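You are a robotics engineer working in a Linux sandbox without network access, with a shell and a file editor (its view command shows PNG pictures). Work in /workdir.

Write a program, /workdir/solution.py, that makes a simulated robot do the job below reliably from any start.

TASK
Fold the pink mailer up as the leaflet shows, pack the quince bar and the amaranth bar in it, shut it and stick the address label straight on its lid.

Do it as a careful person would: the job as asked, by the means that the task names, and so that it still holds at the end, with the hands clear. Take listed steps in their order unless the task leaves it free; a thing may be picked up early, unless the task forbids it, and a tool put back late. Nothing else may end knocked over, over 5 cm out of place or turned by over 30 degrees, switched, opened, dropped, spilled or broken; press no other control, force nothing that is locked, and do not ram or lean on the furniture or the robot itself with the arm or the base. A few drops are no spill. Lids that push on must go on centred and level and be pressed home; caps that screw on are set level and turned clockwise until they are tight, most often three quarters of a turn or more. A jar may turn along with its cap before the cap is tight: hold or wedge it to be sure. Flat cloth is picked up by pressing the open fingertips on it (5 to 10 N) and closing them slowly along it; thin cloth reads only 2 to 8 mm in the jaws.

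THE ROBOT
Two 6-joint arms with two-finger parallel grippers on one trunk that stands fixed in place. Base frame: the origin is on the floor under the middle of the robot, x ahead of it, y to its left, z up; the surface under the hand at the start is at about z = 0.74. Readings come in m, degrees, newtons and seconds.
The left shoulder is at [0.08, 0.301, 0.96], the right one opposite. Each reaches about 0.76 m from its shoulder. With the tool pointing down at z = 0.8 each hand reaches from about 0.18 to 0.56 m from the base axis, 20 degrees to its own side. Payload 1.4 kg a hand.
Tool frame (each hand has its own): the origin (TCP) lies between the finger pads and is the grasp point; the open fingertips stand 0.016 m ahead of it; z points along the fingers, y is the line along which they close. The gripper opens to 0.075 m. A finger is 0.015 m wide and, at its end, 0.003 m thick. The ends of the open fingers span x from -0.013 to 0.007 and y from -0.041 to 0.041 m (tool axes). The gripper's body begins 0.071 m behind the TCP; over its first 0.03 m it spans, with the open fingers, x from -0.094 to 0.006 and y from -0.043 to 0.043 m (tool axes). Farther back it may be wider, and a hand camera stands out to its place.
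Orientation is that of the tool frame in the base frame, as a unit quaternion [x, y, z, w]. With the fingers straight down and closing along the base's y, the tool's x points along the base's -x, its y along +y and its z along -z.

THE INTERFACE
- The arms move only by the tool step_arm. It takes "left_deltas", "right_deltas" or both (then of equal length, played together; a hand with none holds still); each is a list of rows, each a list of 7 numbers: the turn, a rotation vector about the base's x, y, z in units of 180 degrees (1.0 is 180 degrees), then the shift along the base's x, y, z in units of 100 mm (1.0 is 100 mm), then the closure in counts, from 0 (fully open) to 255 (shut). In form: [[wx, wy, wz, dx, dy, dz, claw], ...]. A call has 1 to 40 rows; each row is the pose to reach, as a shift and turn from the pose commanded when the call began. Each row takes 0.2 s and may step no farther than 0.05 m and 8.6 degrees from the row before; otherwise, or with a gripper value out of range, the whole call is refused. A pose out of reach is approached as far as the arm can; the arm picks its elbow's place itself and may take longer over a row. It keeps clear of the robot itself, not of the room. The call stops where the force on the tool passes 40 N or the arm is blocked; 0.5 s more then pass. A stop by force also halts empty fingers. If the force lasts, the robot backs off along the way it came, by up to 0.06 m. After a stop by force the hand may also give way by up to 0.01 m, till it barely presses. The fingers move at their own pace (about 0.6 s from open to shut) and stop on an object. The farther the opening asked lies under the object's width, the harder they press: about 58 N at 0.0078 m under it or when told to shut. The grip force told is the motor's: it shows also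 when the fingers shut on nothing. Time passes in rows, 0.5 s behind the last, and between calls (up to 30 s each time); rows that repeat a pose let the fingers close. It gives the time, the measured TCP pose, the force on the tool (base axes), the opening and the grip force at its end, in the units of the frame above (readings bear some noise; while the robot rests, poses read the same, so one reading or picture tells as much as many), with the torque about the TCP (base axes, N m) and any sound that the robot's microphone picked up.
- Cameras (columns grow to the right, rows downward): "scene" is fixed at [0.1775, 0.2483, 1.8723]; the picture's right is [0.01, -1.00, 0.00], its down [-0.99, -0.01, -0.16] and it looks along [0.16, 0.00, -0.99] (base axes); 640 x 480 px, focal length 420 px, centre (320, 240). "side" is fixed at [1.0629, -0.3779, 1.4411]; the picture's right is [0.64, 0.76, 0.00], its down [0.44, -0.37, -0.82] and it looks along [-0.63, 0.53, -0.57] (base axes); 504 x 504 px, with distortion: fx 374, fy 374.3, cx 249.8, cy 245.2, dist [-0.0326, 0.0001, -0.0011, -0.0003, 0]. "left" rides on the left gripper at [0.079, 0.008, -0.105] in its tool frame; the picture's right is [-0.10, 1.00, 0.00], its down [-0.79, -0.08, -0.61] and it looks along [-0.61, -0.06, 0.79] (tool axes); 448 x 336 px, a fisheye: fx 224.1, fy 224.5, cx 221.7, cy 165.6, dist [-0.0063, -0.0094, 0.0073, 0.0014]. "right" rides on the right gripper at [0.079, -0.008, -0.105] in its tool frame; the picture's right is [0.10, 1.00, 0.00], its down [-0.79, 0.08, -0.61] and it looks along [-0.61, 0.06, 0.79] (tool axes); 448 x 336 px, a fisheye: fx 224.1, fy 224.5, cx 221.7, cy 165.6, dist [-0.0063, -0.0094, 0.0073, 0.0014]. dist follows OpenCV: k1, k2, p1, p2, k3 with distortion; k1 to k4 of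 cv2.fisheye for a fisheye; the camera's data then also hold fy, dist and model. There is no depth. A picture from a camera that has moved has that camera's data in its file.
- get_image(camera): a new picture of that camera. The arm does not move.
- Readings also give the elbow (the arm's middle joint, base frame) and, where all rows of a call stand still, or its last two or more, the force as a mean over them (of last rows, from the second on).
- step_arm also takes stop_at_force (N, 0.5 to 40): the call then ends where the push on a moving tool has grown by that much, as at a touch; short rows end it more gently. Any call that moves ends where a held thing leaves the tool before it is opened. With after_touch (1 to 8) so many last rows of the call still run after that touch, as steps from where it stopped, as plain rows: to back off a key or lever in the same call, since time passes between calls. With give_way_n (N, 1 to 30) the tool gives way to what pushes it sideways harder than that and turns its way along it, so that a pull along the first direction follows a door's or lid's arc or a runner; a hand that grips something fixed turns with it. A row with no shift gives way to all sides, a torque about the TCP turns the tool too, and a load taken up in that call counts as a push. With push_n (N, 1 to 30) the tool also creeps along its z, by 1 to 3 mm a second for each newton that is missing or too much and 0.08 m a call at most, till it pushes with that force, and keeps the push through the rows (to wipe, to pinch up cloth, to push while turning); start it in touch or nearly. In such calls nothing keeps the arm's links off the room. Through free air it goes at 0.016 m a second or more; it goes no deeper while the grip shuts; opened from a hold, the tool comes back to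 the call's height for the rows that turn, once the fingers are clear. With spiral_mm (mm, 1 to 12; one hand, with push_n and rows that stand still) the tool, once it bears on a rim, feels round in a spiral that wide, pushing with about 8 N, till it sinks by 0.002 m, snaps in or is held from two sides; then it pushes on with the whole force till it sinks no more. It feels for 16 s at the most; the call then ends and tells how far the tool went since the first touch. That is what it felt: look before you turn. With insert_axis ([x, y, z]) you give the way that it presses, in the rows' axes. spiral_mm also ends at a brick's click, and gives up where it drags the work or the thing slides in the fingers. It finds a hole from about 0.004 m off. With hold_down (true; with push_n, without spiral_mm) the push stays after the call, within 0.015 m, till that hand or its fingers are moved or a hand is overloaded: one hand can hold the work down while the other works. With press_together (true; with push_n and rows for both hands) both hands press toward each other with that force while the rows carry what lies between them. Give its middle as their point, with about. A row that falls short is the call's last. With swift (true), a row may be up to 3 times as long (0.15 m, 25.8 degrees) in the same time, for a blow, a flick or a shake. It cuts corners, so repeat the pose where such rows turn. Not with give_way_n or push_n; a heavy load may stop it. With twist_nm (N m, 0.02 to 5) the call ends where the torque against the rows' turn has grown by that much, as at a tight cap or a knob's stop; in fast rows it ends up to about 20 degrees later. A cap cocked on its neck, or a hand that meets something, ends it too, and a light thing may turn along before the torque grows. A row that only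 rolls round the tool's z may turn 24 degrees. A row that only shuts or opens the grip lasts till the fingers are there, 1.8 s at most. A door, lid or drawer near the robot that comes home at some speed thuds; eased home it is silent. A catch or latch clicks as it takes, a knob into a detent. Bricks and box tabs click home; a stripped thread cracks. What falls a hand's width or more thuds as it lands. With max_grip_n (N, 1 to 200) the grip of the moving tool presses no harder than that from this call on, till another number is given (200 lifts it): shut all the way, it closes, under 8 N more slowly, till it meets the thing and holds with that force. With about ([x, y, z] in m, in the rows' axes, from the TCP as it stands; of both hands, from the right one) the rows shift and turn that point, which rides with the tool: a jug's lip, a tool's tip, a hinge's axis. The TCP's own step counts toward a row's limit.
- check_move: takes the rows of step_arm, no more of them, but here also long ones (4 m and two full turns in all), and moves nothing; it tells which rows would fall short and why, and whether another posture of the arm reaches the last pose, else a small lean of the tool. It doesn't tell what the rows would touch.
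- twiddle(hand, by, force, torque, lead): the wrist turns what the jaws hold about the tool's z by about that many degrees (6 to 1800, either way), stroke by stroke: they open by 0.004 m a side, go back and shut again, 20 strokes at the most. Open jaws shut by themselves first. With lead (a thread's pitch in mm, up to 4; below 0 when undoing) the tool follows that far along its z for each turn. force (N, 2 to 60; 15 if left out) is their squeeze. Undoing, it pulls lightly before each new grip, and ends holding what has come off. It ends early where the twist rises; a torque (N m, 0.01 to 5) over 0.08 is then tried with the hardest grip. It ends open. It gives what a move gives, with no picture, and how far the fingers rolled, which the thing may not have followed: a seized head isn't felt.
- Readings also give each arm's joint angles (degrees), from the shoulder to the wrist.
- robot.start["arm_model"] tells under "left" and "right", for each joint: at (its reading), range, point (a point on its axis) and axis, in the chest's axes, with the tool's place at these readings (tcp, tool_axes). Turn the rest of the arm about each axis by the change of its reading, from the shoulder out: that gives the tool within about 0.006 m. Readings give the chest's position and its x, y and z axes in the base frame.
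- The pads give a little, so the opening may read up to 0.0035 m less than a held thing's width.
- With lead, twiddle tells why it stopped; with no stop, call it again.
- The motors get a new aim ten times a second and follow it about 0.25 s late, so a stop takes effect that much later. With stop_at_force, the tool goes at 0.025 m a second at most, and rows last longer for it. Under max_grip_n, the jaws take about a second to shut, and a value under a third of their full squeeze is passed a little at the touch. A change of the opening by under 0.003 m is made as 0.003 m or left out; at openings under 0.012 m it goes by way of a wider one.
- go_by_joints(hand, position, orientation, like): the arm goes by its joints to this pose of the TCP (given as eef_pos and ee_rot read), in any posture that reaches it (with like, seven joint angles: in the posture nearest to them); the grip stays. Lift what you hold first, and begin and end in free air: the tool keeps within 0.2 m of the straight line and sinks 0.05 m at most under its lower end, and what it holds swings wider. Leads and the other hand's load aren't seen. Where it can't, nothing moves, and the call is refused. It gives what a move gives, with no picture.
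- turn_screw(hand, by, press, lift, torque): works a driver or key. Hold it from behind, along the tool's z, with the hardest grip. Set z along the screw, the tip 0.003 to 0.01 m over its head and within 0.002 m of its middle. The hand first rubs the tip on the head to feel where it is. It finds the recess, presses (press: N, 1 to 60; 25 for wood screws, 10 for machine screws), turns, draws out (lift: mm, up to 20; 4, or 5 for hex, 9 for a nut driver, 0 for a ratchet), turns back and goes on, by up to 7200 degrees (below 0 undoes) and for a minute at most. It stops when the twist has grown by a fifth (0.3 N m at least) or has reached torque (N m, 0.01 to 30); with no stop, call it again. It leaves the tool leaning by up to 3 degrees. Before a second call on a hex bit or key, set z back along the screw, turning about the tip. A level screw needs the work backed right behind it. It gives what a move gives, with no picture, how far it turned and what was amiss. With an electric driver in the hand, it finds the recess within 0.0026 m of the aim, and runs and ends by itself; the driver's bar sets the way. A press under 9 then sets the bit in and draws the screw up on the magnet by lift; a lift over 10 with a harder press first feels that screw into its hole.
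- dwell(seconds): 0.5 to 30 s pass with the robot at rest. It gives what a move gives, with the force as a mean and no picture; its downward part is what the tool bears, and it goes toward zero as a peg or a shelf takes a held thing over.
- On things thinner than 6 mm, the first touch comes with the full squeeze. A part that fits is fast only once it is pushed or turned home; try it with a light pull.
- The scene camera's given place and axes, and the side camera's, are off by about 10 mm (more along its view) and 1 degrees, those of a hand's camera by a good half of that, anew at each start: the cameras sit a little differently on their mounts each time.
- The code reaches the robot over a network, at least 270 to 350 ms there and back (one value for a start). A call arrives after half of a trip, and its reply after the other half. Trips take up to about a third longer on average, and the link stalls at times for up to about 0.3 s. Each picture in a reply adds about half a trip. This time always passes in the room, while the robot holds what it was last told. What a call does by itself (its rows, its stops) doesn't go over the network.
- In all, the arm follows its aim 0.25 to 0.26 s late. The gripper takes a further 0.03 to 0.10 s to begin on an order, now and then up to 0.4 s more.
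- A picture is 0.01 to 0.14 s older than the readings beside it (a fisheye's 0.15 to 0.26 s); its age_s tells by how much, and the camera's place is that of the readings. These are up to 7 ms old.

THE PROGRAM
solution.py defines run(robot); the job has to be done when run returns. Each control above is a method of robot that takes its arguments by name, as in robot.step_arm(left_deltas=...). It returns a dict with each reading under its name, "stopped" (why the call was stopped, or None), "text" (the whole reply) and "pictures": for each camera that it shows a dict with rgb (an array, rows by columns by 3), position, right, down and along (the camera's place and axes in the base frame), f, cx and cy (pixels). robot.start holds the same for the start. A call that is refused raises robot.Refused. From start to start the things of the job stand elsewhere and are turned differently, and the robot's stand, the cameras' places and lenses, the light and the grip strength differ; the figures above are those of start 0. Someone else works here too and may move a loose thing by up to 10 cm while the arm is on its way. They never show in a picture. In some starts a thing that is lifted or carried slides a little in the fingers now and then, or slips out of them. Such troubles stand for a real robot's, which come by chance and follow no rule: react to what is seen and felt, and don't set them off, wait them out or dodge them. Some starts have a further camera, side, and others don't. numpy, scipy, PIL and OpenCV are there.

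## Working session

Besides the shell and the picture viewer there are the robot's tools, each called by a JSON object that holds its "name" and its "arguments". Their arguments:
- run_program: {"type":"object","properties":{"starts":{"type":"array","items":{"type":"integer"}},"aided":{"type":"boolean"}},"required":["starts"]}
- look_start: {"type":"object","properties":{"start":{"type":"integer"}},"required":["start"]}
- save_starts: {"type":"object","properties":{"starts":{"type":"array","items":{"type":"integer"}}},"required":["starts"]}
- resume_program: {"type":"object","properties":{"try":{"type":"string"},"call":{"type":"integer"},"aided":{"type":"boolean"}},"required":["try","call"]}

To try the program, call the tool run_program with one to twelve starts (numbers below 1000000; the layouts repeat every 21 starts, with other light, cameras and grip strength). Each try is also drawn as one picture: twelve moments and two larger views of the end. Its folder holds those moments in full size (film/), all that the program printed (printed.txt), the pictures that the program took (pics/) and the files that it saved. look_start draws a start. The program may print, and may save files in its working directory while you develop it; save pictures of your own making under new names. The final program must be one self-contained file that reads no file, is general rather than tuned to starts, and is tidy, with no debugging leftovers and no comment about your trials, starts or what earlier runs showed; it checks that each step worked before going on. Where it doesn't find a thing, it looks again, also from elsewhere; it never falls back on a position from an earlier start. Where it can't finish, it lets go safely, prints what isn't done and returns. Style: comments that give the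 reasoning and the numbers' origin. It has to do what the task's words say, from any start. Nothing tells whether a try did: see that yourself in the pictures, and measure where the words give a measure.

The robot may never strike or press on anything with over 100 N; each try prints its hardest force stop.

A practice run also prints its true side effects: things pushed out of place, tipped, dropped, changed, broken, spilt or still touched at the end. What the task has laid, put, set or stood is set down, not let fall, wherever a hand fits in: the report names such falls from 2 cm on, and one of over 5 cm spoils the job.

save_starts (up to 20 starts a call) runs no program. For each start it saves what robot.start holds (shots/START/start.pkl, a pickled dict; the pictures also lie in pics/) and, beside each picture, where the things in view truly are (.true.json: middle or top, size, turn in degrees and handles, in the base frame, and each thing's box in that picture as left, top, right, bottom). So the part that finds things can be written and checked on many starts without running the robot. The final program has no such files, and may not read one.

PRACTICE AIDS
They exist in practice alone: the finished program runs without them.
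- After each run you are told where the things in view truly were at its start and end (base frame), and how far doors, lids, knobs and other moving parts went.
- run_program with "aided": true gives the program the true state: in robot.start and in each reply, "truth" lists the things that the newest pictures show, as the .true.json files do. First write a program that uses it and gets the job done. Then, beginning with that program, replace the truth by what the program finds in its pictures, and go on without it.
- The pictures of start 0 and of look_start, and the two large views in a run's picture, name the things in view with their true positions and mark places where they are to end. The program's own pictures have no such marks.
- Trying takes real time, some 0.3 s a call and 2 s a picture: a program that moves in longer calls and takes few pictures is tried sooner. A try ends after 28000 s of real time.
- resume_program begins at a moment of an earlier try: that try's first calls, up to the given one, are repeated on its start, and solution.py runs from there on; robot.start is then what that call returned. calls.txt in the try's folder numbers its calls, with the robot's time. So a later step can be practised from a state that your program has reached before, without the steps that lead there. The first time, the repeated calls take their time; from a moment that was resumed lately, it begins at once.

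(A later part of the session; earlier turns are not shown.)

View /workdir/tmp/leaf.png

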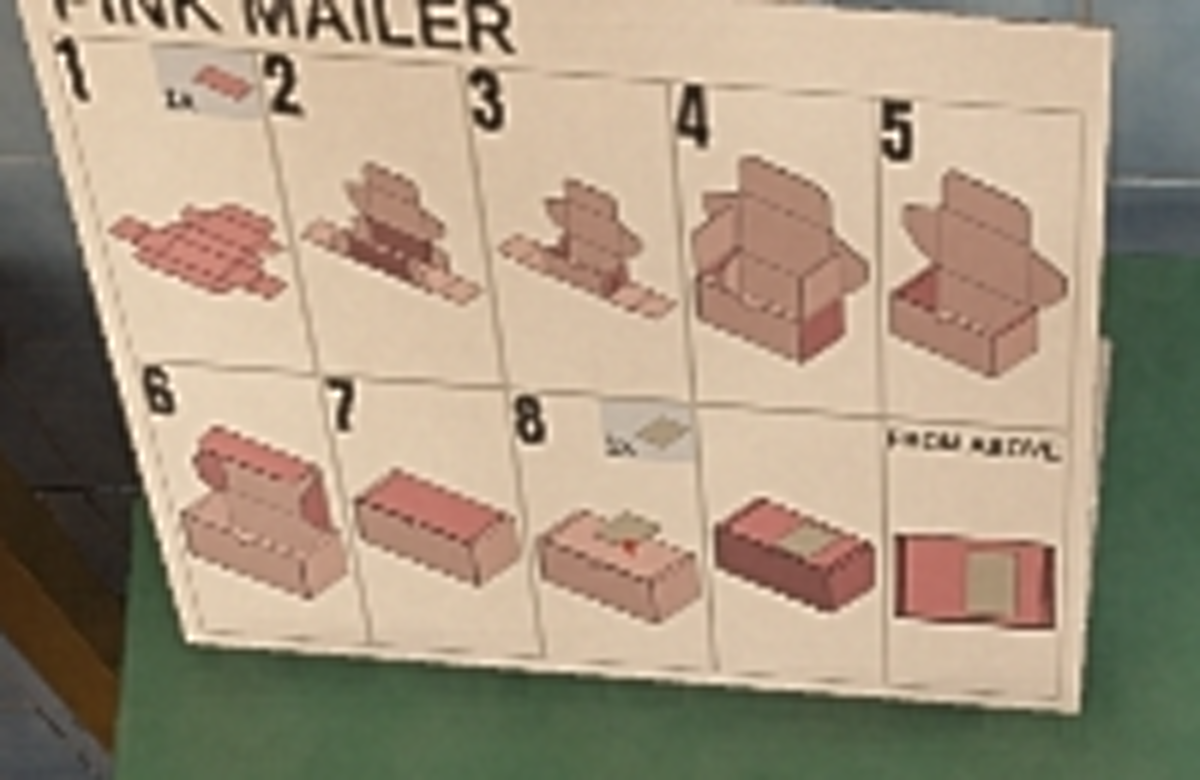

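View /workdir/tmp/sc0.png

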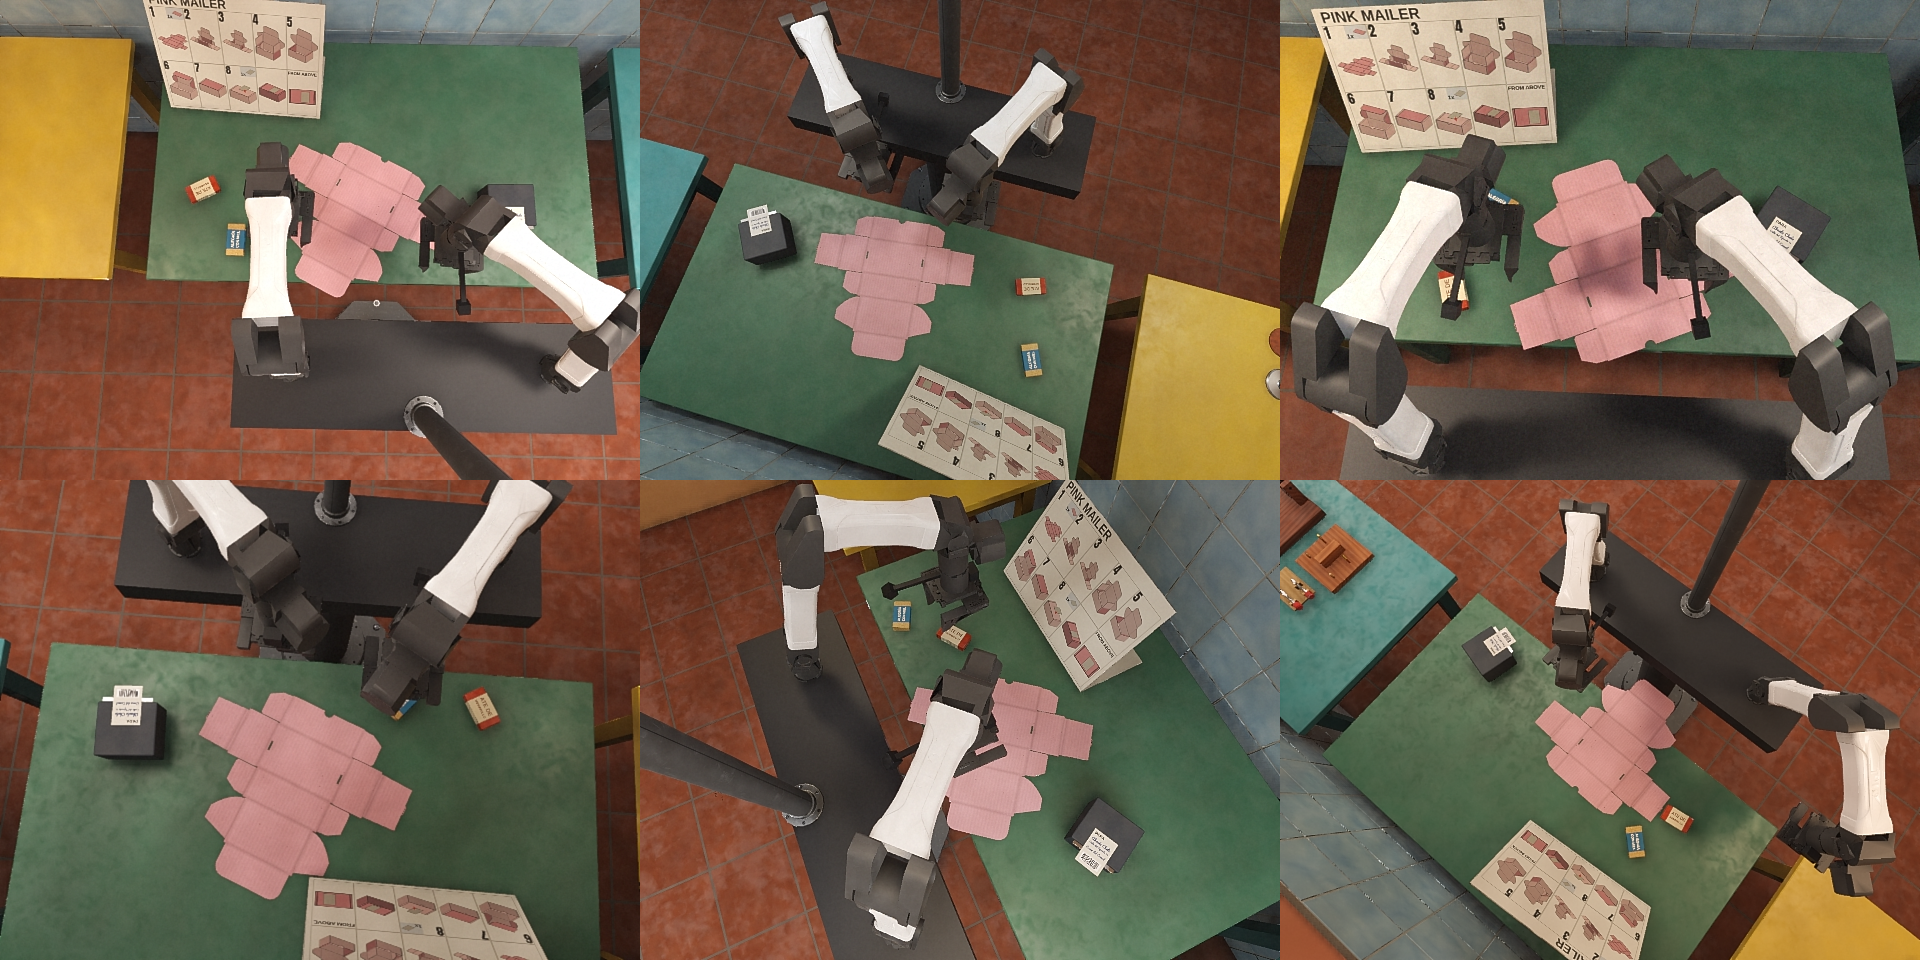

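View /workdir/tmp/sc1.png

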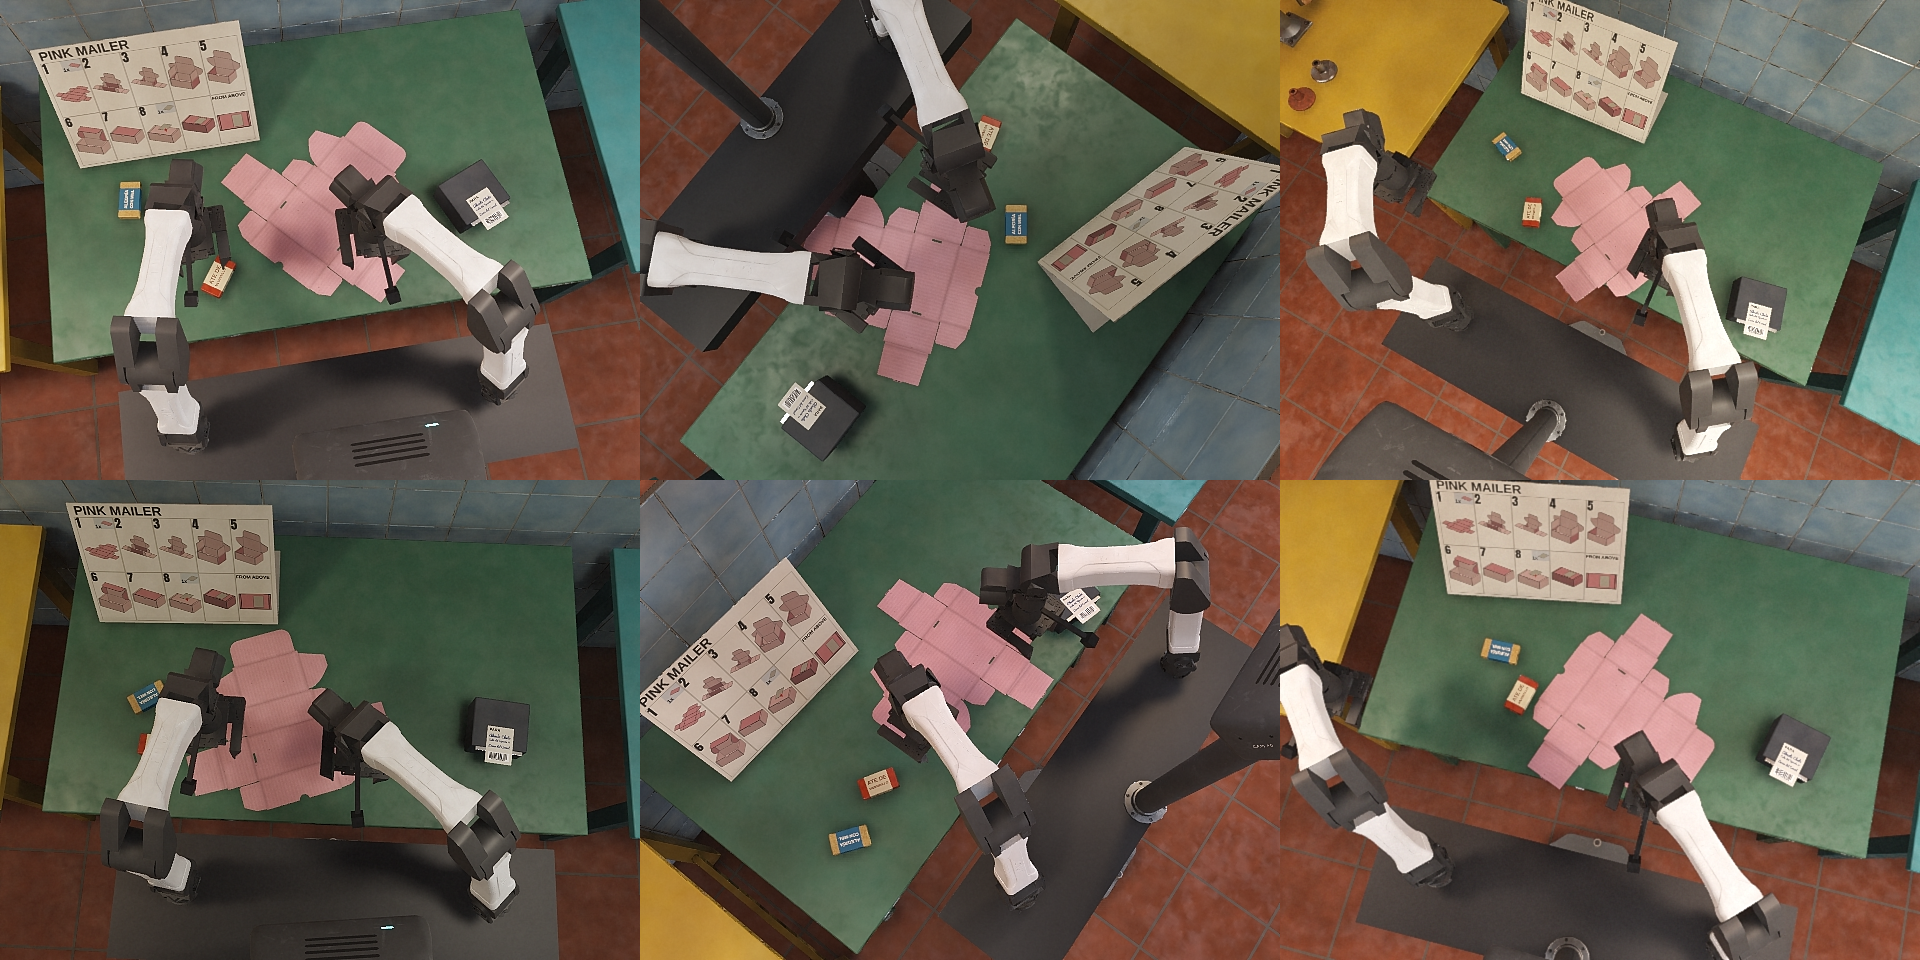

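```bash
cd /workdir; python3 -c "
import json,pickle,numpy as np
for i in range(21):
    T={}
    import glob
    for f in glob.glob(f'shots/{i}/pics/*.true.json'):
        for t in json.load(open(f))['things']: T[t['name']]=t
    d=pickle.load(open(f'shots/{i}/start.pkl','rb'))
    m=T['pink mailer']
    lid=T.get('pink mailer lid'); bw=T.get('pink mailer back wall')
    ins=T['pink mailer inside']
    v=np.array(lid['centre'][:2])-np.array(ins['top'][:2])
    print(i,'M',ins['top'],m['size'],ins['size'],'lid dir',round(np.degrees(np.arctan2(v[1],v[0]))),'|',[(T[k]['centre'],T[k]['size'],T[k]['yaw']) if k in T else None for k in ['quince bar','amaranth bar','address label']], list(d['pictures']), len(T))
"
python3 -c "
import json,pickle,numpy as np
for i in range(21):
    d=pickle.load(open(f'shots/{i}/start.pkl','rb'))
    print(i,d['left_eef_pos'],d['right_eef_pos'],d['chest position'],{c:(p['position'].round(2).tolist(),p['f'],p['rgb'].shape[:2]) for c,p in d['pictures'].items()})
"
```

```text
0 M [0.49, 0.121, 0.743] [0.176, 0.103, 0.003] [0.132, 0.076] lid dir 153 | [([0.501, 0.56, 0.75], [0.085, 0.046, 0.02], 117.0), ([0.365, 0.464, 0.749], [0.085, 0.046, 0.018], -1.0), ([0.411, -0.248, 0.815], [0.056, 0.08, 0.0], -89.0)] ['scene', 'right', 'left', 'side'] 16
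0 [0.3237, 0.3194, 0.9797] [0.2725, -0.0145, 0.9558] [0.0001, -0.0001, 0.96] {'scene': ([0.18, 0.25, 1.87], 420.0, (480, 640)), 'right': ([0.19, -0.02, 1.06], 224.1, (336, 448)), 'left': ([0.24, 0.33, 1.08], 224.1, (336, 448)), 'side': ([1.06, -0.38, 1.44], 374.0, (504, 504))}
1 [0.2988, 0.1485, 1.0122] [0.2662, -0.068, 1.0039] [0.0, -0.0001, 0.9601] {'scene': ([0.65, 0.21, 1.89], 401.4, (480, 640)), 'right': ([0.19, -0.08, 1.11], 224.1, (336, 448)), 'left': ([0.22, 0.16, 1.12], 224.1, (336, 448)), 'side': ([0.31, 0.85, 1.44], 441.1, (504, 504))}
2 [0.3319, 0.2155, 0.9555] [0.3212, -0.0941, 0.9556] [-0.0001, -0.0001, 0.96] {'scene': ([0.08, 0.02, 1.81], 565.3, (480, 640)), 'right': ([0.24, -0.1, 1.06], 224.1, (336, 448)), 'left': ([0.25, 0.22, 1.06], 224.1, (336, 448)), 'side': ([0.05, 0.78, 1.46], 522.3, (504, 504))}
3 [0.3104, 0.1221, 0.9975] [0.2591, -0.0834, 0.9963] [0.0, 0.0, 0.9598] {'scene': ([0.59, -0.02, 1.84], 524.7, (480, 640)), 'right': ([0.18, -0.09, 1.1], 224.1, (336, 448)), 'left': ([0.23, 0.13, 1.1], 224.1, (336, 448)), 'side': ([-0.04, -0.68, 1.4], 488.1, (504, 504))}
4 [0.3748, 0.2501, 0.9557] [0.2666, -0.0599, 0.9973] [0.0001, -0.0001, 0.9598] {'scene': ([0.21, -0.26, 1.76], 427.0, (480, 640)), 'right': ([0.19, -0.07, 1.1], 224.1, (336, 448)), 'left': ([0.3, 0.26, 1.06], 224.1, (336, 448)), 'side': ([-0.69, -1.26, 2.28], 662.0, (504, 504))}
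5 [0.2901, 0.565, 0.9565] [0.3151, -0.1096, 0.9765] [0.0001, 0.0, 0.9601] {'scene': ([0.58, 0.15, 1.92], 394.7, (480, 640)), 'right': ([0.24, -0.12, 1.08], 224.1, (336, 448)), 'left': ([0.21, 0.57, 1.06], 224.1, (336, 448)), 'side': ([0.26, -0.77, 1.45], 545.0, (504, 504))}
6 [0.3585, 0.2283, 0.9555] [0.3213, -0.0933, 0.9558] [0.0001, -0.0, 0.9601] {'scene': ([0.05, 0.07, 2.17], 659.4, (480, 640)), 'right': ([0.24, -0.1, 1.06], 224.1, (336, 448)), 'left': ([0.28, 0.24, 1.06], 224.1, (336, 448)), 'side': ([0.89, -0.63, 1.46], 391.0, (504, 504))}
7 [0.3172, 0.1045, 0.9808] [0.3119, -0.1199, 0.9852] [-0.0001, 0.0001, 0.9601] {'scene': ([0.52, -0.04, 1.9], 530.8, (480, 640)), 'right': ([0.23, -0.13, 1.09], 224.1, (336, 448)), 'left': ([0.24, 0.11, 1.08], 224.1, (336, 448)), 'side': ([0.1, 1.22, 2.15], 662.0, (504, 504))}
8 [0.2265, 0.4952, 0.9837] [0.3246, -0.0817, 0.956] [-0.0, -0.0001, 0.9599] {'scene': ([0.16, -0.05, 1.85], 405.3, (480, 640)), 'right': ([0.25, -0.09, 1.06], 224.1, (336, 448)), 'left': ([0.15, 0.5, 1.09], 224.1, (336, 448)), 'side': ([0.99, -0.37, 1.6], 357.3, (504, 504))}
9 [0.3106, 0.2444, 0.9555] [0.273, -0.0252, 0.9556] [0.0, 0.0, 0.9602] {'scene': ([0.06, 0.03, 2.2], 659.4, (480, 640)), 'right': ([0.19, -0.03, 1.06], 224.1, (336, 448)), 'left': ([0.23, 0.25, 1.06], 224.1, (336, 448)), 'side': ([0.94, 0.07, 1.71], 375.5, (504, 504))}
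10 [0.3558, 0.1719, 0.9557] [0.313, -0.1159, 0.9785] [0.0001, -0.0001, 0.96] {'scene': ([0.14, 0.38, 2.14], 632.6, (480, 640)), 'right': ([0.23, -0.12, 1.08], 224.1, (336, 448)), 'left': ([0.28, 0.18, 1.06], 224.1, (336, 448)), 'side': ([0.08, -0.67, 1.43], 620.3, (504, 504))}
11 [0.2968, 0.5604, 0.9562] [0.2621, -0.0735, 1.0012] [0.0001, 0.0001, 0.9601] {'scene': ([0.15, -0.0, 2.23], 659.4, (480, 640)), 'right': ([0.18, -0.08, 1.11], 224.1, (336, 448)), 'left': ([0.22, 0.57, 1.06], 224.1, (336, 448)), 'side': ([0.38, -0.71, 1.55], 515.3, (504, 504))}
12 [0.357, 0.3843, 0.9559] [0.2728, 0.0031, 0.9558] [-0.0001, 0.0, 0.9601] {'scene': ([0.19, 0.05, 1.89], 515.0, (480, 640)), 'right': ([0.19, -0.01, 1.06], 224.1, (336, 448)), 'left': ([0.28, 0.39, 1.06], 224.1, (336, 448)), 'side': ([0.84, 0.82, 1.97], 555.0, (504, 504))}
13 [0.2605, 0.4683, 0.9553] [0.3034, -0.1396, 1.013] [0.0001, -0.0002, 0.9601] {'scene': ([0.23, -0.21, 1.83], 367.2, (480, 640)), 'right': ([0.22, -0.15, 1.12], 224.1, (336, 448)), 'left': ([0.18, 0.48, 1.06], 224.1, (336, 448)), 'side': ([0.27, 0.55, 1.69], 418.3, (504, 504))}
14 [0.3558, 0.2218, 0.956] [0.2697, -0.0493, 0.9892] [0.0, 0.0001, 0.96] {'scene': ([0.05, 0.23, 2.19], 659.4, (480, 640)), 'right': ([0.19, -0.06, 1.09], 224.1, (336, 448)), 'left': ([0.28, 0.23, 1.06], 224.1, (336, 448)), 'side': ([0.36, 0.95, 1.39], 419.3, (504, 504))}
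15 [0.2995, 0.1478, 0.9834] [0.3198, -0.098, 0.9557] [-0.0002, -0.0, 0.96] {'scene': ([-0.03, 0.33, 2.14], 659.4, (480, 640)), 'right': ([0.24, -0.11, 1.06], 224.1, (336, 448)), 'left': ([0.22, 0.16, 1.09], 224.1, (336, 448)), 'side': ([0.93, 0.17, 1.67], 407.0, (504, 504))}
16 [0.2682, 0.0548, 0.9558] [0.2399, -0.4832, 1.0014] [0.0001, -0.0001, 0.9601] {'scene': ([0.17, 0.01, 1.84], 459.6, (480, 640)), 'right': ([0.16, -0.49, 1.11], 224.1, (336, 448)), 'left': ([0.19, 0.06, 1.06], 224.1, (336, 448)), 'side': ([0.78, 0.71, 1.48], 446.6, (504, 504))}
17 [0.2867, 0.1703, 1.0263] [0.2623, -0.0791, 0.9963] [0.0, -0.0001, 0.96] {'scene': ([0.34, -0.03, 1.87], 500.6, (480, 640)), 'right': ([0.18, -0.09, 1.1], 224.1, (336, 448)), 'left': ([0.21, 0.18, 1.13], 224.1, (336, 448)), 'side': ([0.1, -0.94, 1.76], 662.0, (504, 504))}
18 [0.3065, 0.1347, 1.0017] [0.3028, -0.1403, 0.9757] [0.0001, 0.0001, 0.9599] {'scene': ([-0.08, 0.02, 2.18], 659.4, (480, 640)), 'right': ([0.22, -0.15, 1.08], 224.1, (336, 448)), 'left': ([0.23, 0.14, 1.11], 224.1, (336, 448)), 'side': ([0.92, 0.39, 1.69], 393.4, (504, 504))}
19 [0.296, 0.154, 0.9989] [0.2596, -0.0835, 1.002] [0.0001, -0.0, 0.9601] {'scene': ([0.2, -0.06, 1.85], 568.5, (480, 640)), 'right': ([0.18, -0.09, 1.11], 224.1, (336, 448)), 'left': ([0.22, 0.16, 1.1], 224.1, (336, 448)), 'side': ([0.23, 1.1, 1.75], 658.6, (504, 504))}
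20 [0.3407, 0.2016, 0.9557] [0.3137, -0.1149, 0.956] [0.0001, 0.0001, 0.9601] {'scene': ([0.19, -0.15, 1.87], 437.9, (480, 640)), 'right': ([0.24, -0.12, 1.06], 224.1, (336, 448)), 'left': ([0.26, 0.21, 1.06], 224.1, (336, 448)), 'side': ([0.01, 0.79, 1.39], 444.3, (504, 504))}Traceback (most recent call last):
  File "<string>", line 12, in <module>
    v=np.array(lid['centre'][:2])-np.array(ins['top'][:2])
               ~~~^^^^^^^^^^
TypeError: 'NoneType' object is not subscriptable
```

View /workdir/tmp/sc2.png

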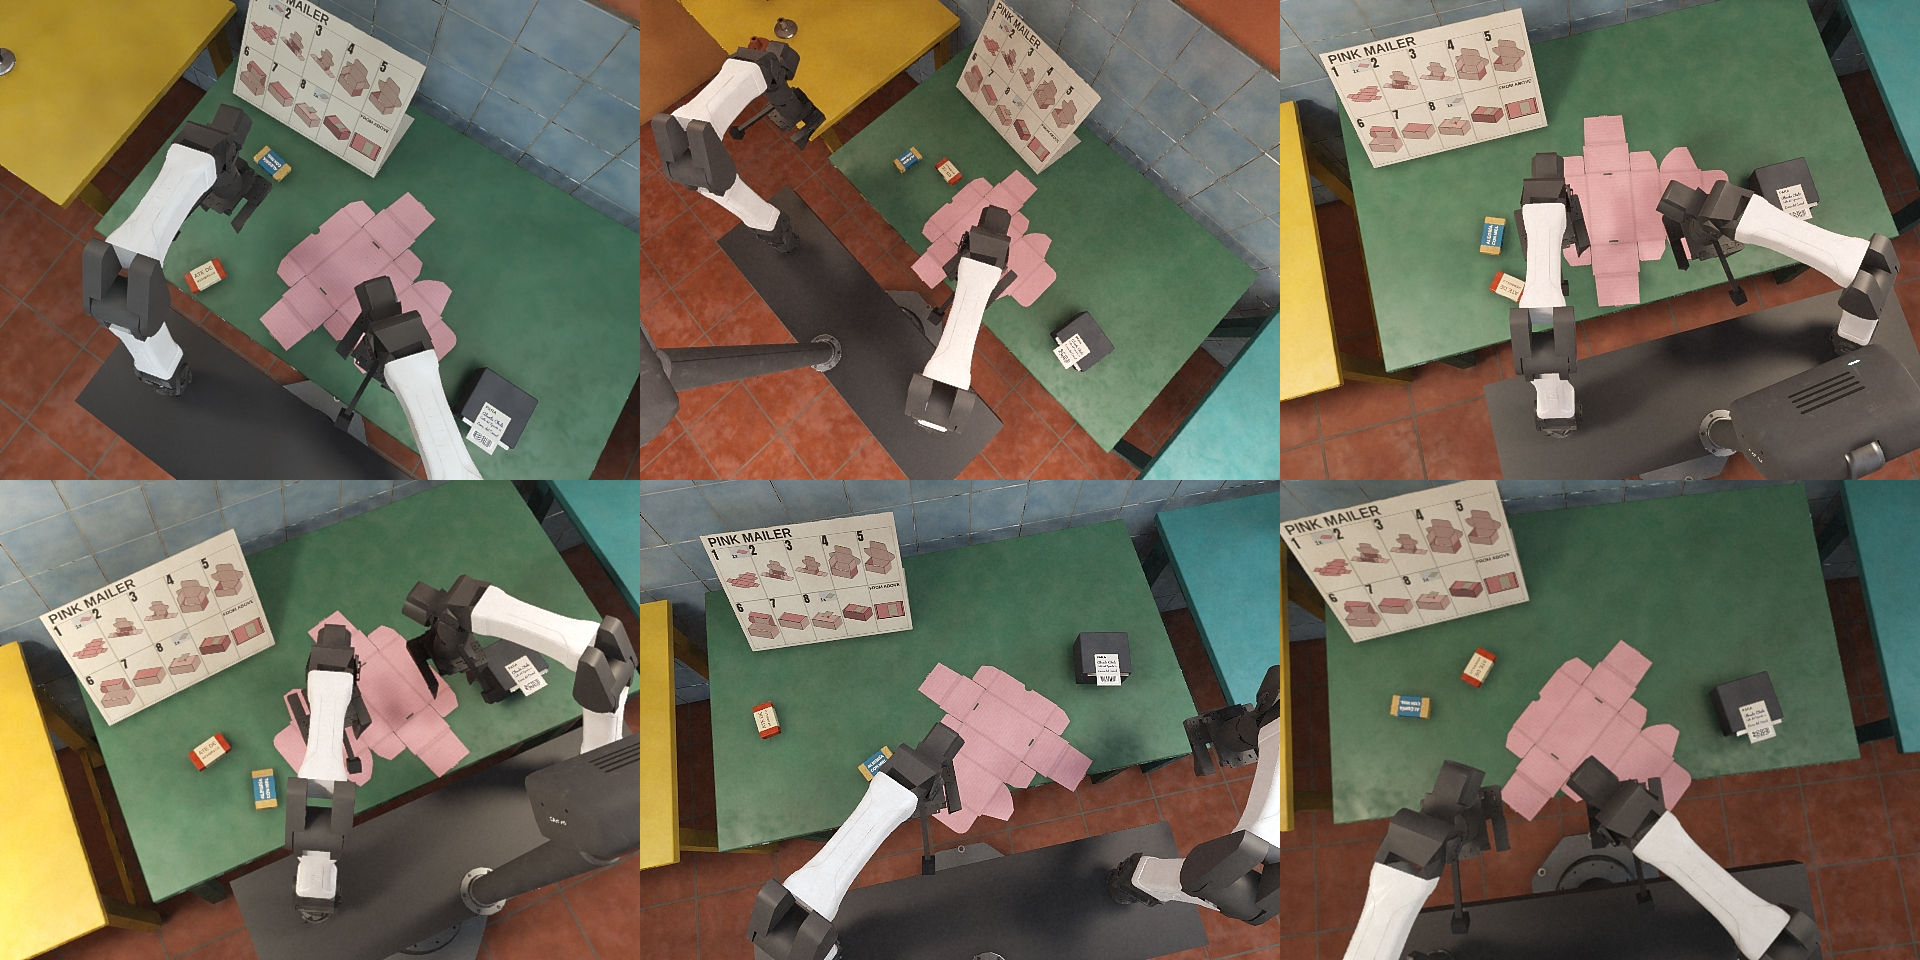

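```bash
cd /workdir; cat > tmp/tab.py <<'E'
import json,pickle,numpy as np,glob
from collections import defaultdict
G=defaultdict(list)
for i in range(21):
    T={}
    for f in glob.glob(f'shots/{i}/pics/*.true.json'):
        for t in json.load(open(f))['things']: T[t['name']]=t
    m=T['pink mailer']
    ins=T['pink mailer inside']
    c=np.array(ins['top'][:2])
    yaw=np.radians(ins['yaw'])
    # determine lid dir
    u=np.array([-np.sin(yaw),np.cos(yaw)])
    for k,t in T.items():
        if 'lid' in k or 'tuck' in k or 'back' in k:
            if (np.array(t['centre'][:2])-c)@u<0: u=-u
            break
        if 'front' in k:
            if (np.array(t['centre'][:2])-c)@u>0: u=-u
            break
    x=np.array([u[1],-u[0]])
    print(i,'M',ins['top'],m['size'],ins['size'],'lid',round(np.degrees(np.arctan2(u[1],u[0]))),'|',[(T[k]['centre'],T[k]['size'][1:],T[k]['yaw']) if k in T else None for k in ['quince bar','amaranth bar','address label']], len(T))
    for k,t in T.items():
        if 'pivot' in t:
            f=lambda p:[(np.array(p[:2])-c)@x,(np.array(p[:2])-c)@u,p[2]]
            G[k].append(f(t['centre'])+f(t['pivot'])+[np.array(t['axis'][:2])@x,np.array(t['axis'][:2])@u]+(f(t['handles'][0]) if 'handles' in t else [0,0,0])+t['shut_open'])
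        if k=='pink mailer':
            G[k].append([(np.array(t['centre'][:2])-c)@x,(np.array(t['centre'][:2])-c)@u])
np.set_printoptions(suppress=True,precision=4,linewidth=200)
for k,v in sorted(G.items()):
    print(k.ljust(30),len(v),np.mean(v,0),np.std(v,0).max().round(4))
E
python3 tmp/tab.py
```

```text
0 M [0.49, 0.121, 0.743] [0.176, 0.103, 0.003] [0.132, 0.076] lid 153 | [([0.501, 0.56, 0.75], [0.046, 0.02], 117.0), ([0.365, 0.464, 0.749], [0.046, 0.018], -1.0), ([0.411, -0.248, 0.815], [0.08, 0.0], -89.0)] 16
1 M [0.468, -0.027, 0.743] [0.176, 0.103, 0.003] [0.132, 0.076] lid 7 | [([0.437, 0.374, 0.75], [0.046, 0.02], -72.0), ([0.633, 0.421, 0.749], [0.046, 0.018], -158.0), ([0.471, -0.412, 0.815], [0.08, 0.0], -58.0)] 16
2 M [0.378, -0.018, 0.743] [0.176, 0.103, 0.003] [0.132, 0.076] lid 22 | [([0.354, 0.323, 0.75], [0.046, 0.02], 17.0), ([0.543, 0.259, 0.749], [0.046, 0.018], -116.0), ([0.458, -0.297, 0.815], [0.08, 0.0], -123.0)] 16
3 M [0.483, -0.026, 0.743] [0.176, 0.103, 0.003] [0.132, 0.076] lid -22 | [([0.337, 0.348, 0.75], [0.046, 0.02], 28.0), ([0.329, 0.177, 0.749], [0.046, 0.018], 139.0), ([0.399, -0.388, 0.815], [0.08, 0.0], -86.0)] 16
4 M [0.434, 0.022, 0.743] [0.176, 0.103, 0.003] [0.132, 0.076] lid -128 | [([0.43, 0.295, 0.75], [0.046, 0.02], -56.0), ([0.327, 0.413, 0.749], [0.046, 0.018], 65.0), ([0.48, -0.339, 0.815], [0.08, 0.0], -63.0)] 16
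5 M [0.472, 0.067, 0.743] [0.176, 0.103, 0.003] [0.132, 0.076] lid 179 | [([0.472, 0.348, 0.75], [0.046, 0.02], 98.0), ([0.599, 0.293, 0.749], [0.046, 0.018], 46.0), ([0.401, -0.391, 0.815], [0.08, 0.0], -105.0)] 16
6 M [0.476, 0.001, 0.743] [0.176, 0.103, 0.003] [0.132, 0.076] lid -47 | [([0.385, 0.225, 0.75], [0.046, 0.02], -33.0), ([0.594, 0.404, 0.749], [0.046, 0.018], -8.0), ([0.431, -0.378, 0.815], [0.08, 0.0], -67.0)] 16
7 M [0.407, -0.052, 0.743] [0.176, 0.103, 0.003] [0.132, 0.076] lid -158 | [([0.322, 0.277, 0.75], [0.046, 0.02], -74.0), ([0.496, 0.159, 0.749], [0.046, 0.018], 127.0), ([0.377, -0.407, 0.815], [0.08, 0.0], -90.0)] 16
8 M [0.456, 0.028, 0.743] [0.176, 0.103, 0.003] [0.132, 0.076] lid 65 | [([0.397, 0.309, 0.75], [0.046, 0.02], 22.0), ([0.545, 0.482, 0.749], [0.046, 0.018], 68.0), ([0.388, -0.357, 0.815], [0.08, 0.0], -79.0)] 16
9 M [0.374, 0.111, 0.743] [0.176, 0.103, 0.003] [0.132, 0.076] lid 19 | [([0.361, 0.405, 0.75], [0.046, 0.02], -94.0), ([0.473, 0.439, 0.749], [0.046, 0.018], 123.0), ([0.381, -0.34, 0.815], [0.08, 0.0], -96.0)] 16
10 M [0.495, -0.102, 0.743] [0.176, 0.103, 0.003] [0.132, 0.076] lid 91 | [([0.443, 0.288, 0.75], [0.046, 0.02], -122.0), ([0.416, 0.423, 0.749], [0.046, 0.018], 52.0), ([0.314, -0.318, 0.815], [0.08, 0.0], -105.0)] 16
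11 M [0.519, 0.063, 0.743] [0.176, 0.103, 0.003] [0.132, 0.076] lid -112 | [([0.481, 0.251, 0.75], [0.046, 0.02], -13.0), ([0.573, 0.327, 0.749], [0.046, 0.018], 91.0), ([0.458, -0.371, 0.815], [0.08, 0.0], -104.0)] 16
12 M [0.459, 0.143, 0.743] [0.176, 0.103, 0.003] [0.132, 0.076] lid -105 | [([0.262, 0.407, 0.75], [0.046, 0.02], -26.0), ([0.571, 0.442, 0.749], [0.046, 0.018], 79.0), ([0.323, -0.26, 0.815], [0.08, 0.0], -90.0)] 16
13 M [0.492, -0.009, 0.743] [0.176, 0.103, 0.003] [0.132, 0.076] lid -90 | [([0.555, 0.185, 0.75], [0.046, 0.02], 86.0), ([0.488, 0.308, 0.749], [0.046, 0.018], 176.0), ([0.418, -0.44, 0.815], [0.08, 0.0], -100.0)] 16
14 M [0.491, 0.073, 0.743] [0.176, 0.103, 0.003] [0.132, 0.076] lid -100 | [([0.365, 0.343, 0.75], [0.046, 0.02], 52.0), ([0.493, 0.356, 0.749], [0.046, 0.018], -22.0), ([0.373, -0.31, 0.815], [0.08, 0.0], -90.0)] 16
15 M [0.437, -0.038, 0.743] [0.176, 0.103, 0.003] [0.132, 0.076] lid 105 | [([0.458, 0.38, 0.75], [0.046, 0.02], -76.0), ([0.332, 0.301, 0.749], [0.046, 0.018], -16.0), ([0.321, -0.318, 0.815], [0.08, 0.0], -84.0)] 16
16 M [0.466, -0.16, 0.743] [0.176, 0.103, 0.003] [0.132, 0.076] lid 134 | [([0.597, 0.409, 0.75], [0.046, 0.02], 10.0), ([0.432, 0.157, 0.749], [0.046, 0.018], -62.0), ([0.531, -0.43, 0.815], [0.08, 0.0], -102.0)] 16
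17 M [0.501, -0.016, 0.743] [0.176, 0.103, 0.003] [0.132, 0.076] lid -134 | [([0.671, 0.196, 0.75], [0.046, 0.02], 145.0), ([0.598, 0.357, 0.749], [0.046, 0.018], 78.0), ([0.459, -0.403, 0.815], [0.08, 0.0], -80.0)] 16
18 M [0.443, -0.071, 0.743] [0.176, 0.103, 0.003] [0.132, 0.076] lid 8 | [([0.335, 0.393, 0.75], [0.046, 0.02], 37.0), ([0.504, 0.317, 0.749], [0.046, 0.018], -98.0), ([0.39, -0.404, 0.815], [0.08, 0.0], -126.0)] 16
19 M [0.454, 0.006, 0.743] [0.176, 0.103, 0.003] [0.132, 0.076] lid 27 | [([0.58, 0.257, 0.75], [0.046, 0.02], 10.0), ([0.54, 0.38, 0.749], [0.046, 0.018], 137.0), ([0.419, -0.313, 0.815], [0.08, 0.0], -117.0)] 16
20 M [0.335, 0.006, 0.743] [0.176, 0.103, 0.003] [0.132, 0.076] lid -12 | [([0.281, 0.288, 0.75], [0.046, 0.02], 5.0), ([0.5, 0.307, 0.749], [0.046, 0.018], 135.0), ([0.467, -0.393, 0.815], [0.08, 0.0], -121.0)] 16
pink mailer                    21 [-0.    -0.004] 0.0004
pink mailer back wall          19 [-0.0002  0.0817  0.741  -0.0001  0.0475  0.741   1.0005  0.0015  0.      0.      0.     90.      0.    ] 0.0064
pink mailer front wall         14 [ 0.0001 -0.0891  0.741  -0.     -0.0555  0.741  -1.0004 -0.0023  0.      0.      0.     90.      0.    ] 0.0058
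pink mailer left back ear      15 [-0.1077  0.08    0.741  -0.0851  0.0823  0.741  -0.0009  1.0005 -0.1245  0.0762  0.741  90.      0.    ] 0.0066
pink mailer left front ear     14 [-0.1079 -0.0881  0.741  -0.0848 -0.0903  0.741  -0.0018  1.0001 -0.1245 -0.0842  0.741  90.      0.    ] 0.0056
pink mailer left inner wall    13 [-0.1964 -0.004   0.741  -0.1632 -0.004   0.741  -0.0012  1.0004 -0.2225 -0.004   0.741  90.      0.    ] 0.0062
pink mailer left lid wing      12 [-0.1023  0.1646  0.741  -0.0773  0.1636  0.741  -0.0021  1.0005 -0.1282  0.1741  0.741  90.      0.    ] 0.0068
pink mailer left outer wall    14 [-0.1225 -0.0041  0.741  -0.0883 -0.0038  0.741  -0.0016  1.0007  0.      0.      0.     90.      0.    ] 0.0061
pink mailer left wall top      14 [-0.1598 -0.0041  0.741  -0.1565 -0.0041  0.741  -0.0016  1.0007  0.      0.      0.     90.      0.    ] 0.0061
pink mailer lid                12 [-0.0001  0.1653  0.741   0.      0.1154  0.741   1.      0.001   0.      0.      0.     90.      0.    ] 0.0071
pink mailer right back ear     14 [ 0.1077  0.08    0.741   0.0848  0.0822  0.741   0.0011 -1.0007  0.1244  0.0763  0.741  90.      0.    ] 0.0066
pink mailer right front ear    16 [ 0.1078 -0.0879  0.741   0.0849 -0.0903  0.741   0.0015 -1.0007  0.1246 -0.0842  0.741  90.      0.    ] 0.0059
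pink mailer right inner wall   14 [ 0.1964 -0.0038  0.741   0.163  -0.0039  0.741   0.0011 -1.0005  0.2222 -0.0037  0.741  90.      0.    ] 0.0062
pink mailer right lid wing     11 [ 0.102   0.1648  0.741   0.077   0.1636  0.741   0.0004 -1.0007  0.128   0.174   0.741  90.      0.    ] 0.0068
pink mailer right outer wall   17 [ 0.1223 -0.0039  0.741   0.0883 -0.004   0.741   0.0008 -1.0009  0.      0.      0.     90.      0.    ] 0.0064
pink mailer right wall top     16 [ 0.1597 -0.0038  0.741   0.1563 -0.0038  0.741   0.0015 -1.0007  0.      0.      0.     90.      0.    ] 0.0059
pink mailer tuck flap          12 [-0.      0.2455  0.741  -0.      0.2149  0.741   1.      0.001  -0.      0.2681  0.741  90.      0.    ] 0.0071
```

```bash
cd /workdir; cat > solution.py <<'E'
import time, os, sys, numpy as np
def run(robot):
    print(os.getcwd(), os.path.exists('/workdir/tmp/tab.py'), sys.version)
    print([a for a in dir(robot) if not a.startswith('_')])
    s=robot.start
    print(list(s))
    t=time.time()
    r=robot.step_arm(left_deltas=[[0,0,0,0.02*k,0.05*k,0,0] for k in range(1,11)])
    print(time.time()-t, list(r), list(r['pictures']), r['text'])
    t=time.time()
    r=robot.step_arm(left_deltas=[[0,0,0,0,0,0,255]]*4, right_deltas=[[0,0,0,0,-0.5*k,0,255] for k in range(1,5)])
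    print(time.time()-t, list(r), list(r['pictures']), r['text'])
    t=time.time()
    r=robot.get_image(camera='left')
    print(time.time()-t, list(r), list(r['pictures']), r['text'])
    t=time.time()
    r=robot.dwell(seconds=0.5)
    print(time.time()-t, list(r), list(r['pictures']), r['text'])
    r=robot.check_move(left_deltas=[[0,0,0,4,0,0,255]])
    print(r)
    r=robot.get_image(camera='scene')
    print(r.get('truth'))
E
```

```text
(no output)
```

{"name": "run_program", "arguments": {"starts": [1], "aided": true}}

```text
start 1: the program ran to its end; ended at 8 s after 6 calls; force stops 0; side effects: none; picture: runs/003_start1/film.png
truly, at the start (base frame, m): pink mailer middle [0.464, -0.027, 0.741], turned -83.0 degrees; quince bar middle [0.437, 0.374, 0.75], turned -72.0 degrees; pink mailer inside top [0.468, -0.027, 0.743], turned -83.0 degrees; amaranth bar middle [0.633, 0.421, 0.749], turned -158.0 degrees; address label middle [0.471, -0.412, 0.815], turned -58.0 degrees; pink mailer front wall middle [0.379, -0.038, 0.741], turned to 0.0 degrees (shut 90.0, open 0.0); pink mailer left front ear middle [0.367, 0.069, 0.741], turned to -0.0 degrees (shut 90.0, open 0.0); pink mailer right front ear middle [0.393, -0.145, 0.741], turned to -0.0 degrees (shut 90.0, open 0.0); pink mailer left inner wall middle [0.44, 0.167, 0.741], turned to -0.0 degrees (shut 90.0, open 0.0); pink mailer left wall top middle [0.444, 0.131, 0.741], turned to -0.0 degrees (shut 90.0, open 0.0); pink mailer left outer wall middle [0.449, 0.094, 0.741], turned to -0.0 degrees (shut 90.0, open 0.0); pink mailer right outer wall middle [0.479, -0.149, 0.741], turned to -0.0 degrees (shut 90.0, open 0.0); pink mailer right wall top middle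 [0.483, -0.186, 0.741], turned to -0.0 degrees (shut 90.0, open 0.0); pink mailer left back ear middle [0.534, 0.09, 0.741], turned to 0.0 degrees (shut 90.0, open 0.0); pink mailer right inner wall middle [0.488, -0.222, 0.741], turned to -0.0 degrees (shut 90.0, open 0.0); pink mailer back wall middle [0.549, -0.017, 0.741], turned to -0.0 degrees (shut 90.0, open 0.0)
truly, at the end (base frame, m): pink mailer middle [0.464, -0.027, 0.741], turned -83.0 degrees; quince bar middle [0.437, 0.374, 0.75], turned -72.0 degrees; pink mailer inside top [0.468, -0.027, 0.743], turned -83.0 degrees; amaranth bar middle [0.633, 0.421, 0.749], turned -158.0 degrees; address label middle [0.471, -0.412, 0.815], turned -58.0 degrees; pink mailer left inner wall middle [0.44, 0.167, 0.741], turned to -0.0 degrees (shut 90.0, open 0.0); pink mailer left front ear middle [0.367, 0.069, 0.741], turned to -0.0 degrees (shut 90.0, open 0.0); pink mailer left wall top middle [0.444, 0.131, 0.741], turned to -0.0 degrees (shut 90.0, open 0.0); pink mailer right front ear middle [0.393, -0.145, 0.741], turned to -0.0 degrees (shut 90.0, open 0.0); pink mailer left outer wall middle [0.449, 0.094, 0.741], turned to -0.0 degrees (shut 90.0, open 0.0); pink mailer right inner wall middle [0.488, -0.222, 0.741], turned to -0.0 degrees (shut 90.0, open 0.0); pink mailer right wall top middle [0.483, -0.186, 0.741], turned to -0.0 degrees (shut 90.0, open 0.0); label feeder middle [0.508, -0.389, 0.777], turned -58.0 degrees; pink mailer right outer wall middle [0.479, -0.149, 0.741], turned to -0.0 degrees (shut 90.0, open 0.0); pink mailer left back ear middle [0.534, 0.09, 0.741], turned to 0.0 degrees (shut 90.0, open 0.0); pink mailer front wall middle [0.379, -0.038, 0.741], turned to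 0.0 degrees (shut 90.0, open 0.0)
truly, parts that move: pink mailer front wall turns from 90 (shut) to 0 (open) degrees: 0 at the start, 0 to 0 on the way, 0 at the end; pink mailer left front ear turns from 90 (shut) to 0 (open) degrees: -0 at the start, -0 to -0 on the way, -0 at the end; pink mailer right front ear turns from 90 (shut) to 0 (open) degrees: -0 at the start, -0 to -0 on the way, -0 at the end; pink mailer left inner wall turns from 90 (shut) to 0 (open) degrees: -0 at the start, -0 to -0 on the way, -0 at the end; pink mailer left wall top turns from 90 (shut) to 0 (open) degrees: -0 at the start, -0 to -0 on the way, -0 at the end; pink mailer left outer wall turns from 90 (shut) to 0 (open) degrees: -0 at the start, -0 to -0 on the way, -0 at the end; pink mailer right outer wall turns from 90 (shut) to 0 (open) degrees: -0 at the start, -0 to -0 on the way, -0 at the end; pink mailer right wall top turns from 90 (shut) to 0 (open) degrees: -0 at the start, -0 to -0 on the way, -0 at the end
ar', 'centre': [0.633, 0.421, 0.749], 'size': [0.085, 0.046, 0.018], 'yaw': -158.0, 'tilt': 0, 'foot_top_z': [0.74, 0.758]}, {'name': 'address label', 'centre': [0.471, -0.412, 0.815], 'size': [0.056, 0.08, 0.0], 'yaw': -58.0, 'tilt': 0, 'foot_top_z': [0.815, 0.816]}, {'name': 'pink mailer left inner wall', 'centre': [0.44, 0.167, 0.741], 'handles': [[0.436, 0.193, 0.741]], 'moves': 'turns', 'axis': [0.99, 0.12, 0.0], 'pivot': [0.444, 0.134, 0.741], 'now': -0.0, 'shut_open': [90.0, 0.0]}, {'name': 'pink mailer left front ear', 'centre': [0.367, 0.069, 0.741], 'handles': [[0.369, 0.086, 0.741]], 'moves': 'turns', 'axis': [0.99, 0.12, 0.0], 'pivot': [0.368, 0.046, 0.741], 'now': -0.0, 'shut_open': [90.0, 0.0]}, {'name': 'pink mailer left wall top', 'centre': [0.444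, 0.131, 0.741], 'moves': 'turns', 'axis': [0.99, 0.12, 0.0], 'pivot': [0.444, 0.128, 0.741], 'now': -0.0, 'shut_open': [90.0, 0.0]}, {'name': 'pink mailer right front ear', 'centre': [0.393, -0.145, 0.741], 'handles': [[0.399, -0.161, 0.741]], 'moves': 'turns', 'axis': [-0.99, -0.12, 0.0], 'pivot': [0.388, -0.122, 0.741], 'now': -0.0, 'shut_open': [90.0, 0.0]}, {'name': 'pink mailer left outer wall', 'centre': [0.449, 0.094, 0.741], 'moves': 'turns', 'axis': [0.99, 0.12, 0.0], 'pivot': [0.453, 0.06, 0.741], 'now': -0.0, 'shut_open': [90.0, 0.0]}, {'name': 'pink mailer right inner wall', 'centre': [0.488, -0.222, 0.741], 'handles': [[0.491, -0.248, 0.741]], 'moves': 'turns', 'axis': [-0.99, -0.12, 0.0], 'pivot': [0.483, -0.189, 0.741], 'now': -0.0, 'shut_open': [90.0, 0.0]}, {'name': 'pink mailer right wall top', 'centre': [0.483, -0.186, 0.741], 'moves': 'turns', 'axis': [-0.99, -0.12, 0.0], 'pivot': [0.483, -0.183, 0.741], 'now': -0.0, 'shut_open': [90.0, 0.0]}, {'name': 'label feeder', 'centre': [0.508, -0.389, 0.777], 'size': [0.12, 0.118, 0.075], 'yaw': -58.0, 'tilt': 0, 'foot_top_z': [0.74, 0.815]}, {'name': 'pink mailer right outer wall', 'centre': [0.479, -0.149, 0.741], 'moves': 'turns', 'axis': [-0.99, -0.12, 0.0], 'pivot': [0.474, -0.115, 0.741], 'now': -0.0, 'shut_open': [90.0, 0.0]}, {'name': 'pink mailer left back ear', 'centre': [0.534, 0.09, 0.741], 'handles': [[0.528, 0.106, 0.741]], 'moves': 'turns', 'axis': [0.99, 0.12, 0.0], 'pivot': [0.539, 0.067, 0.741], 'now': 0.0, 'shut_open': [90.0, 0.0]}, {'name': 'pink mailer front wall', 'centre': [0.379, -0.038, 0.741], 'moves': 'turns', 'axis': [-0.12, 0.99, 0.0], 'pivot': [0.412, -0.034, 0.741], 'now': 0.0, 'shut_open': [90.0, 0.0]}]
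```

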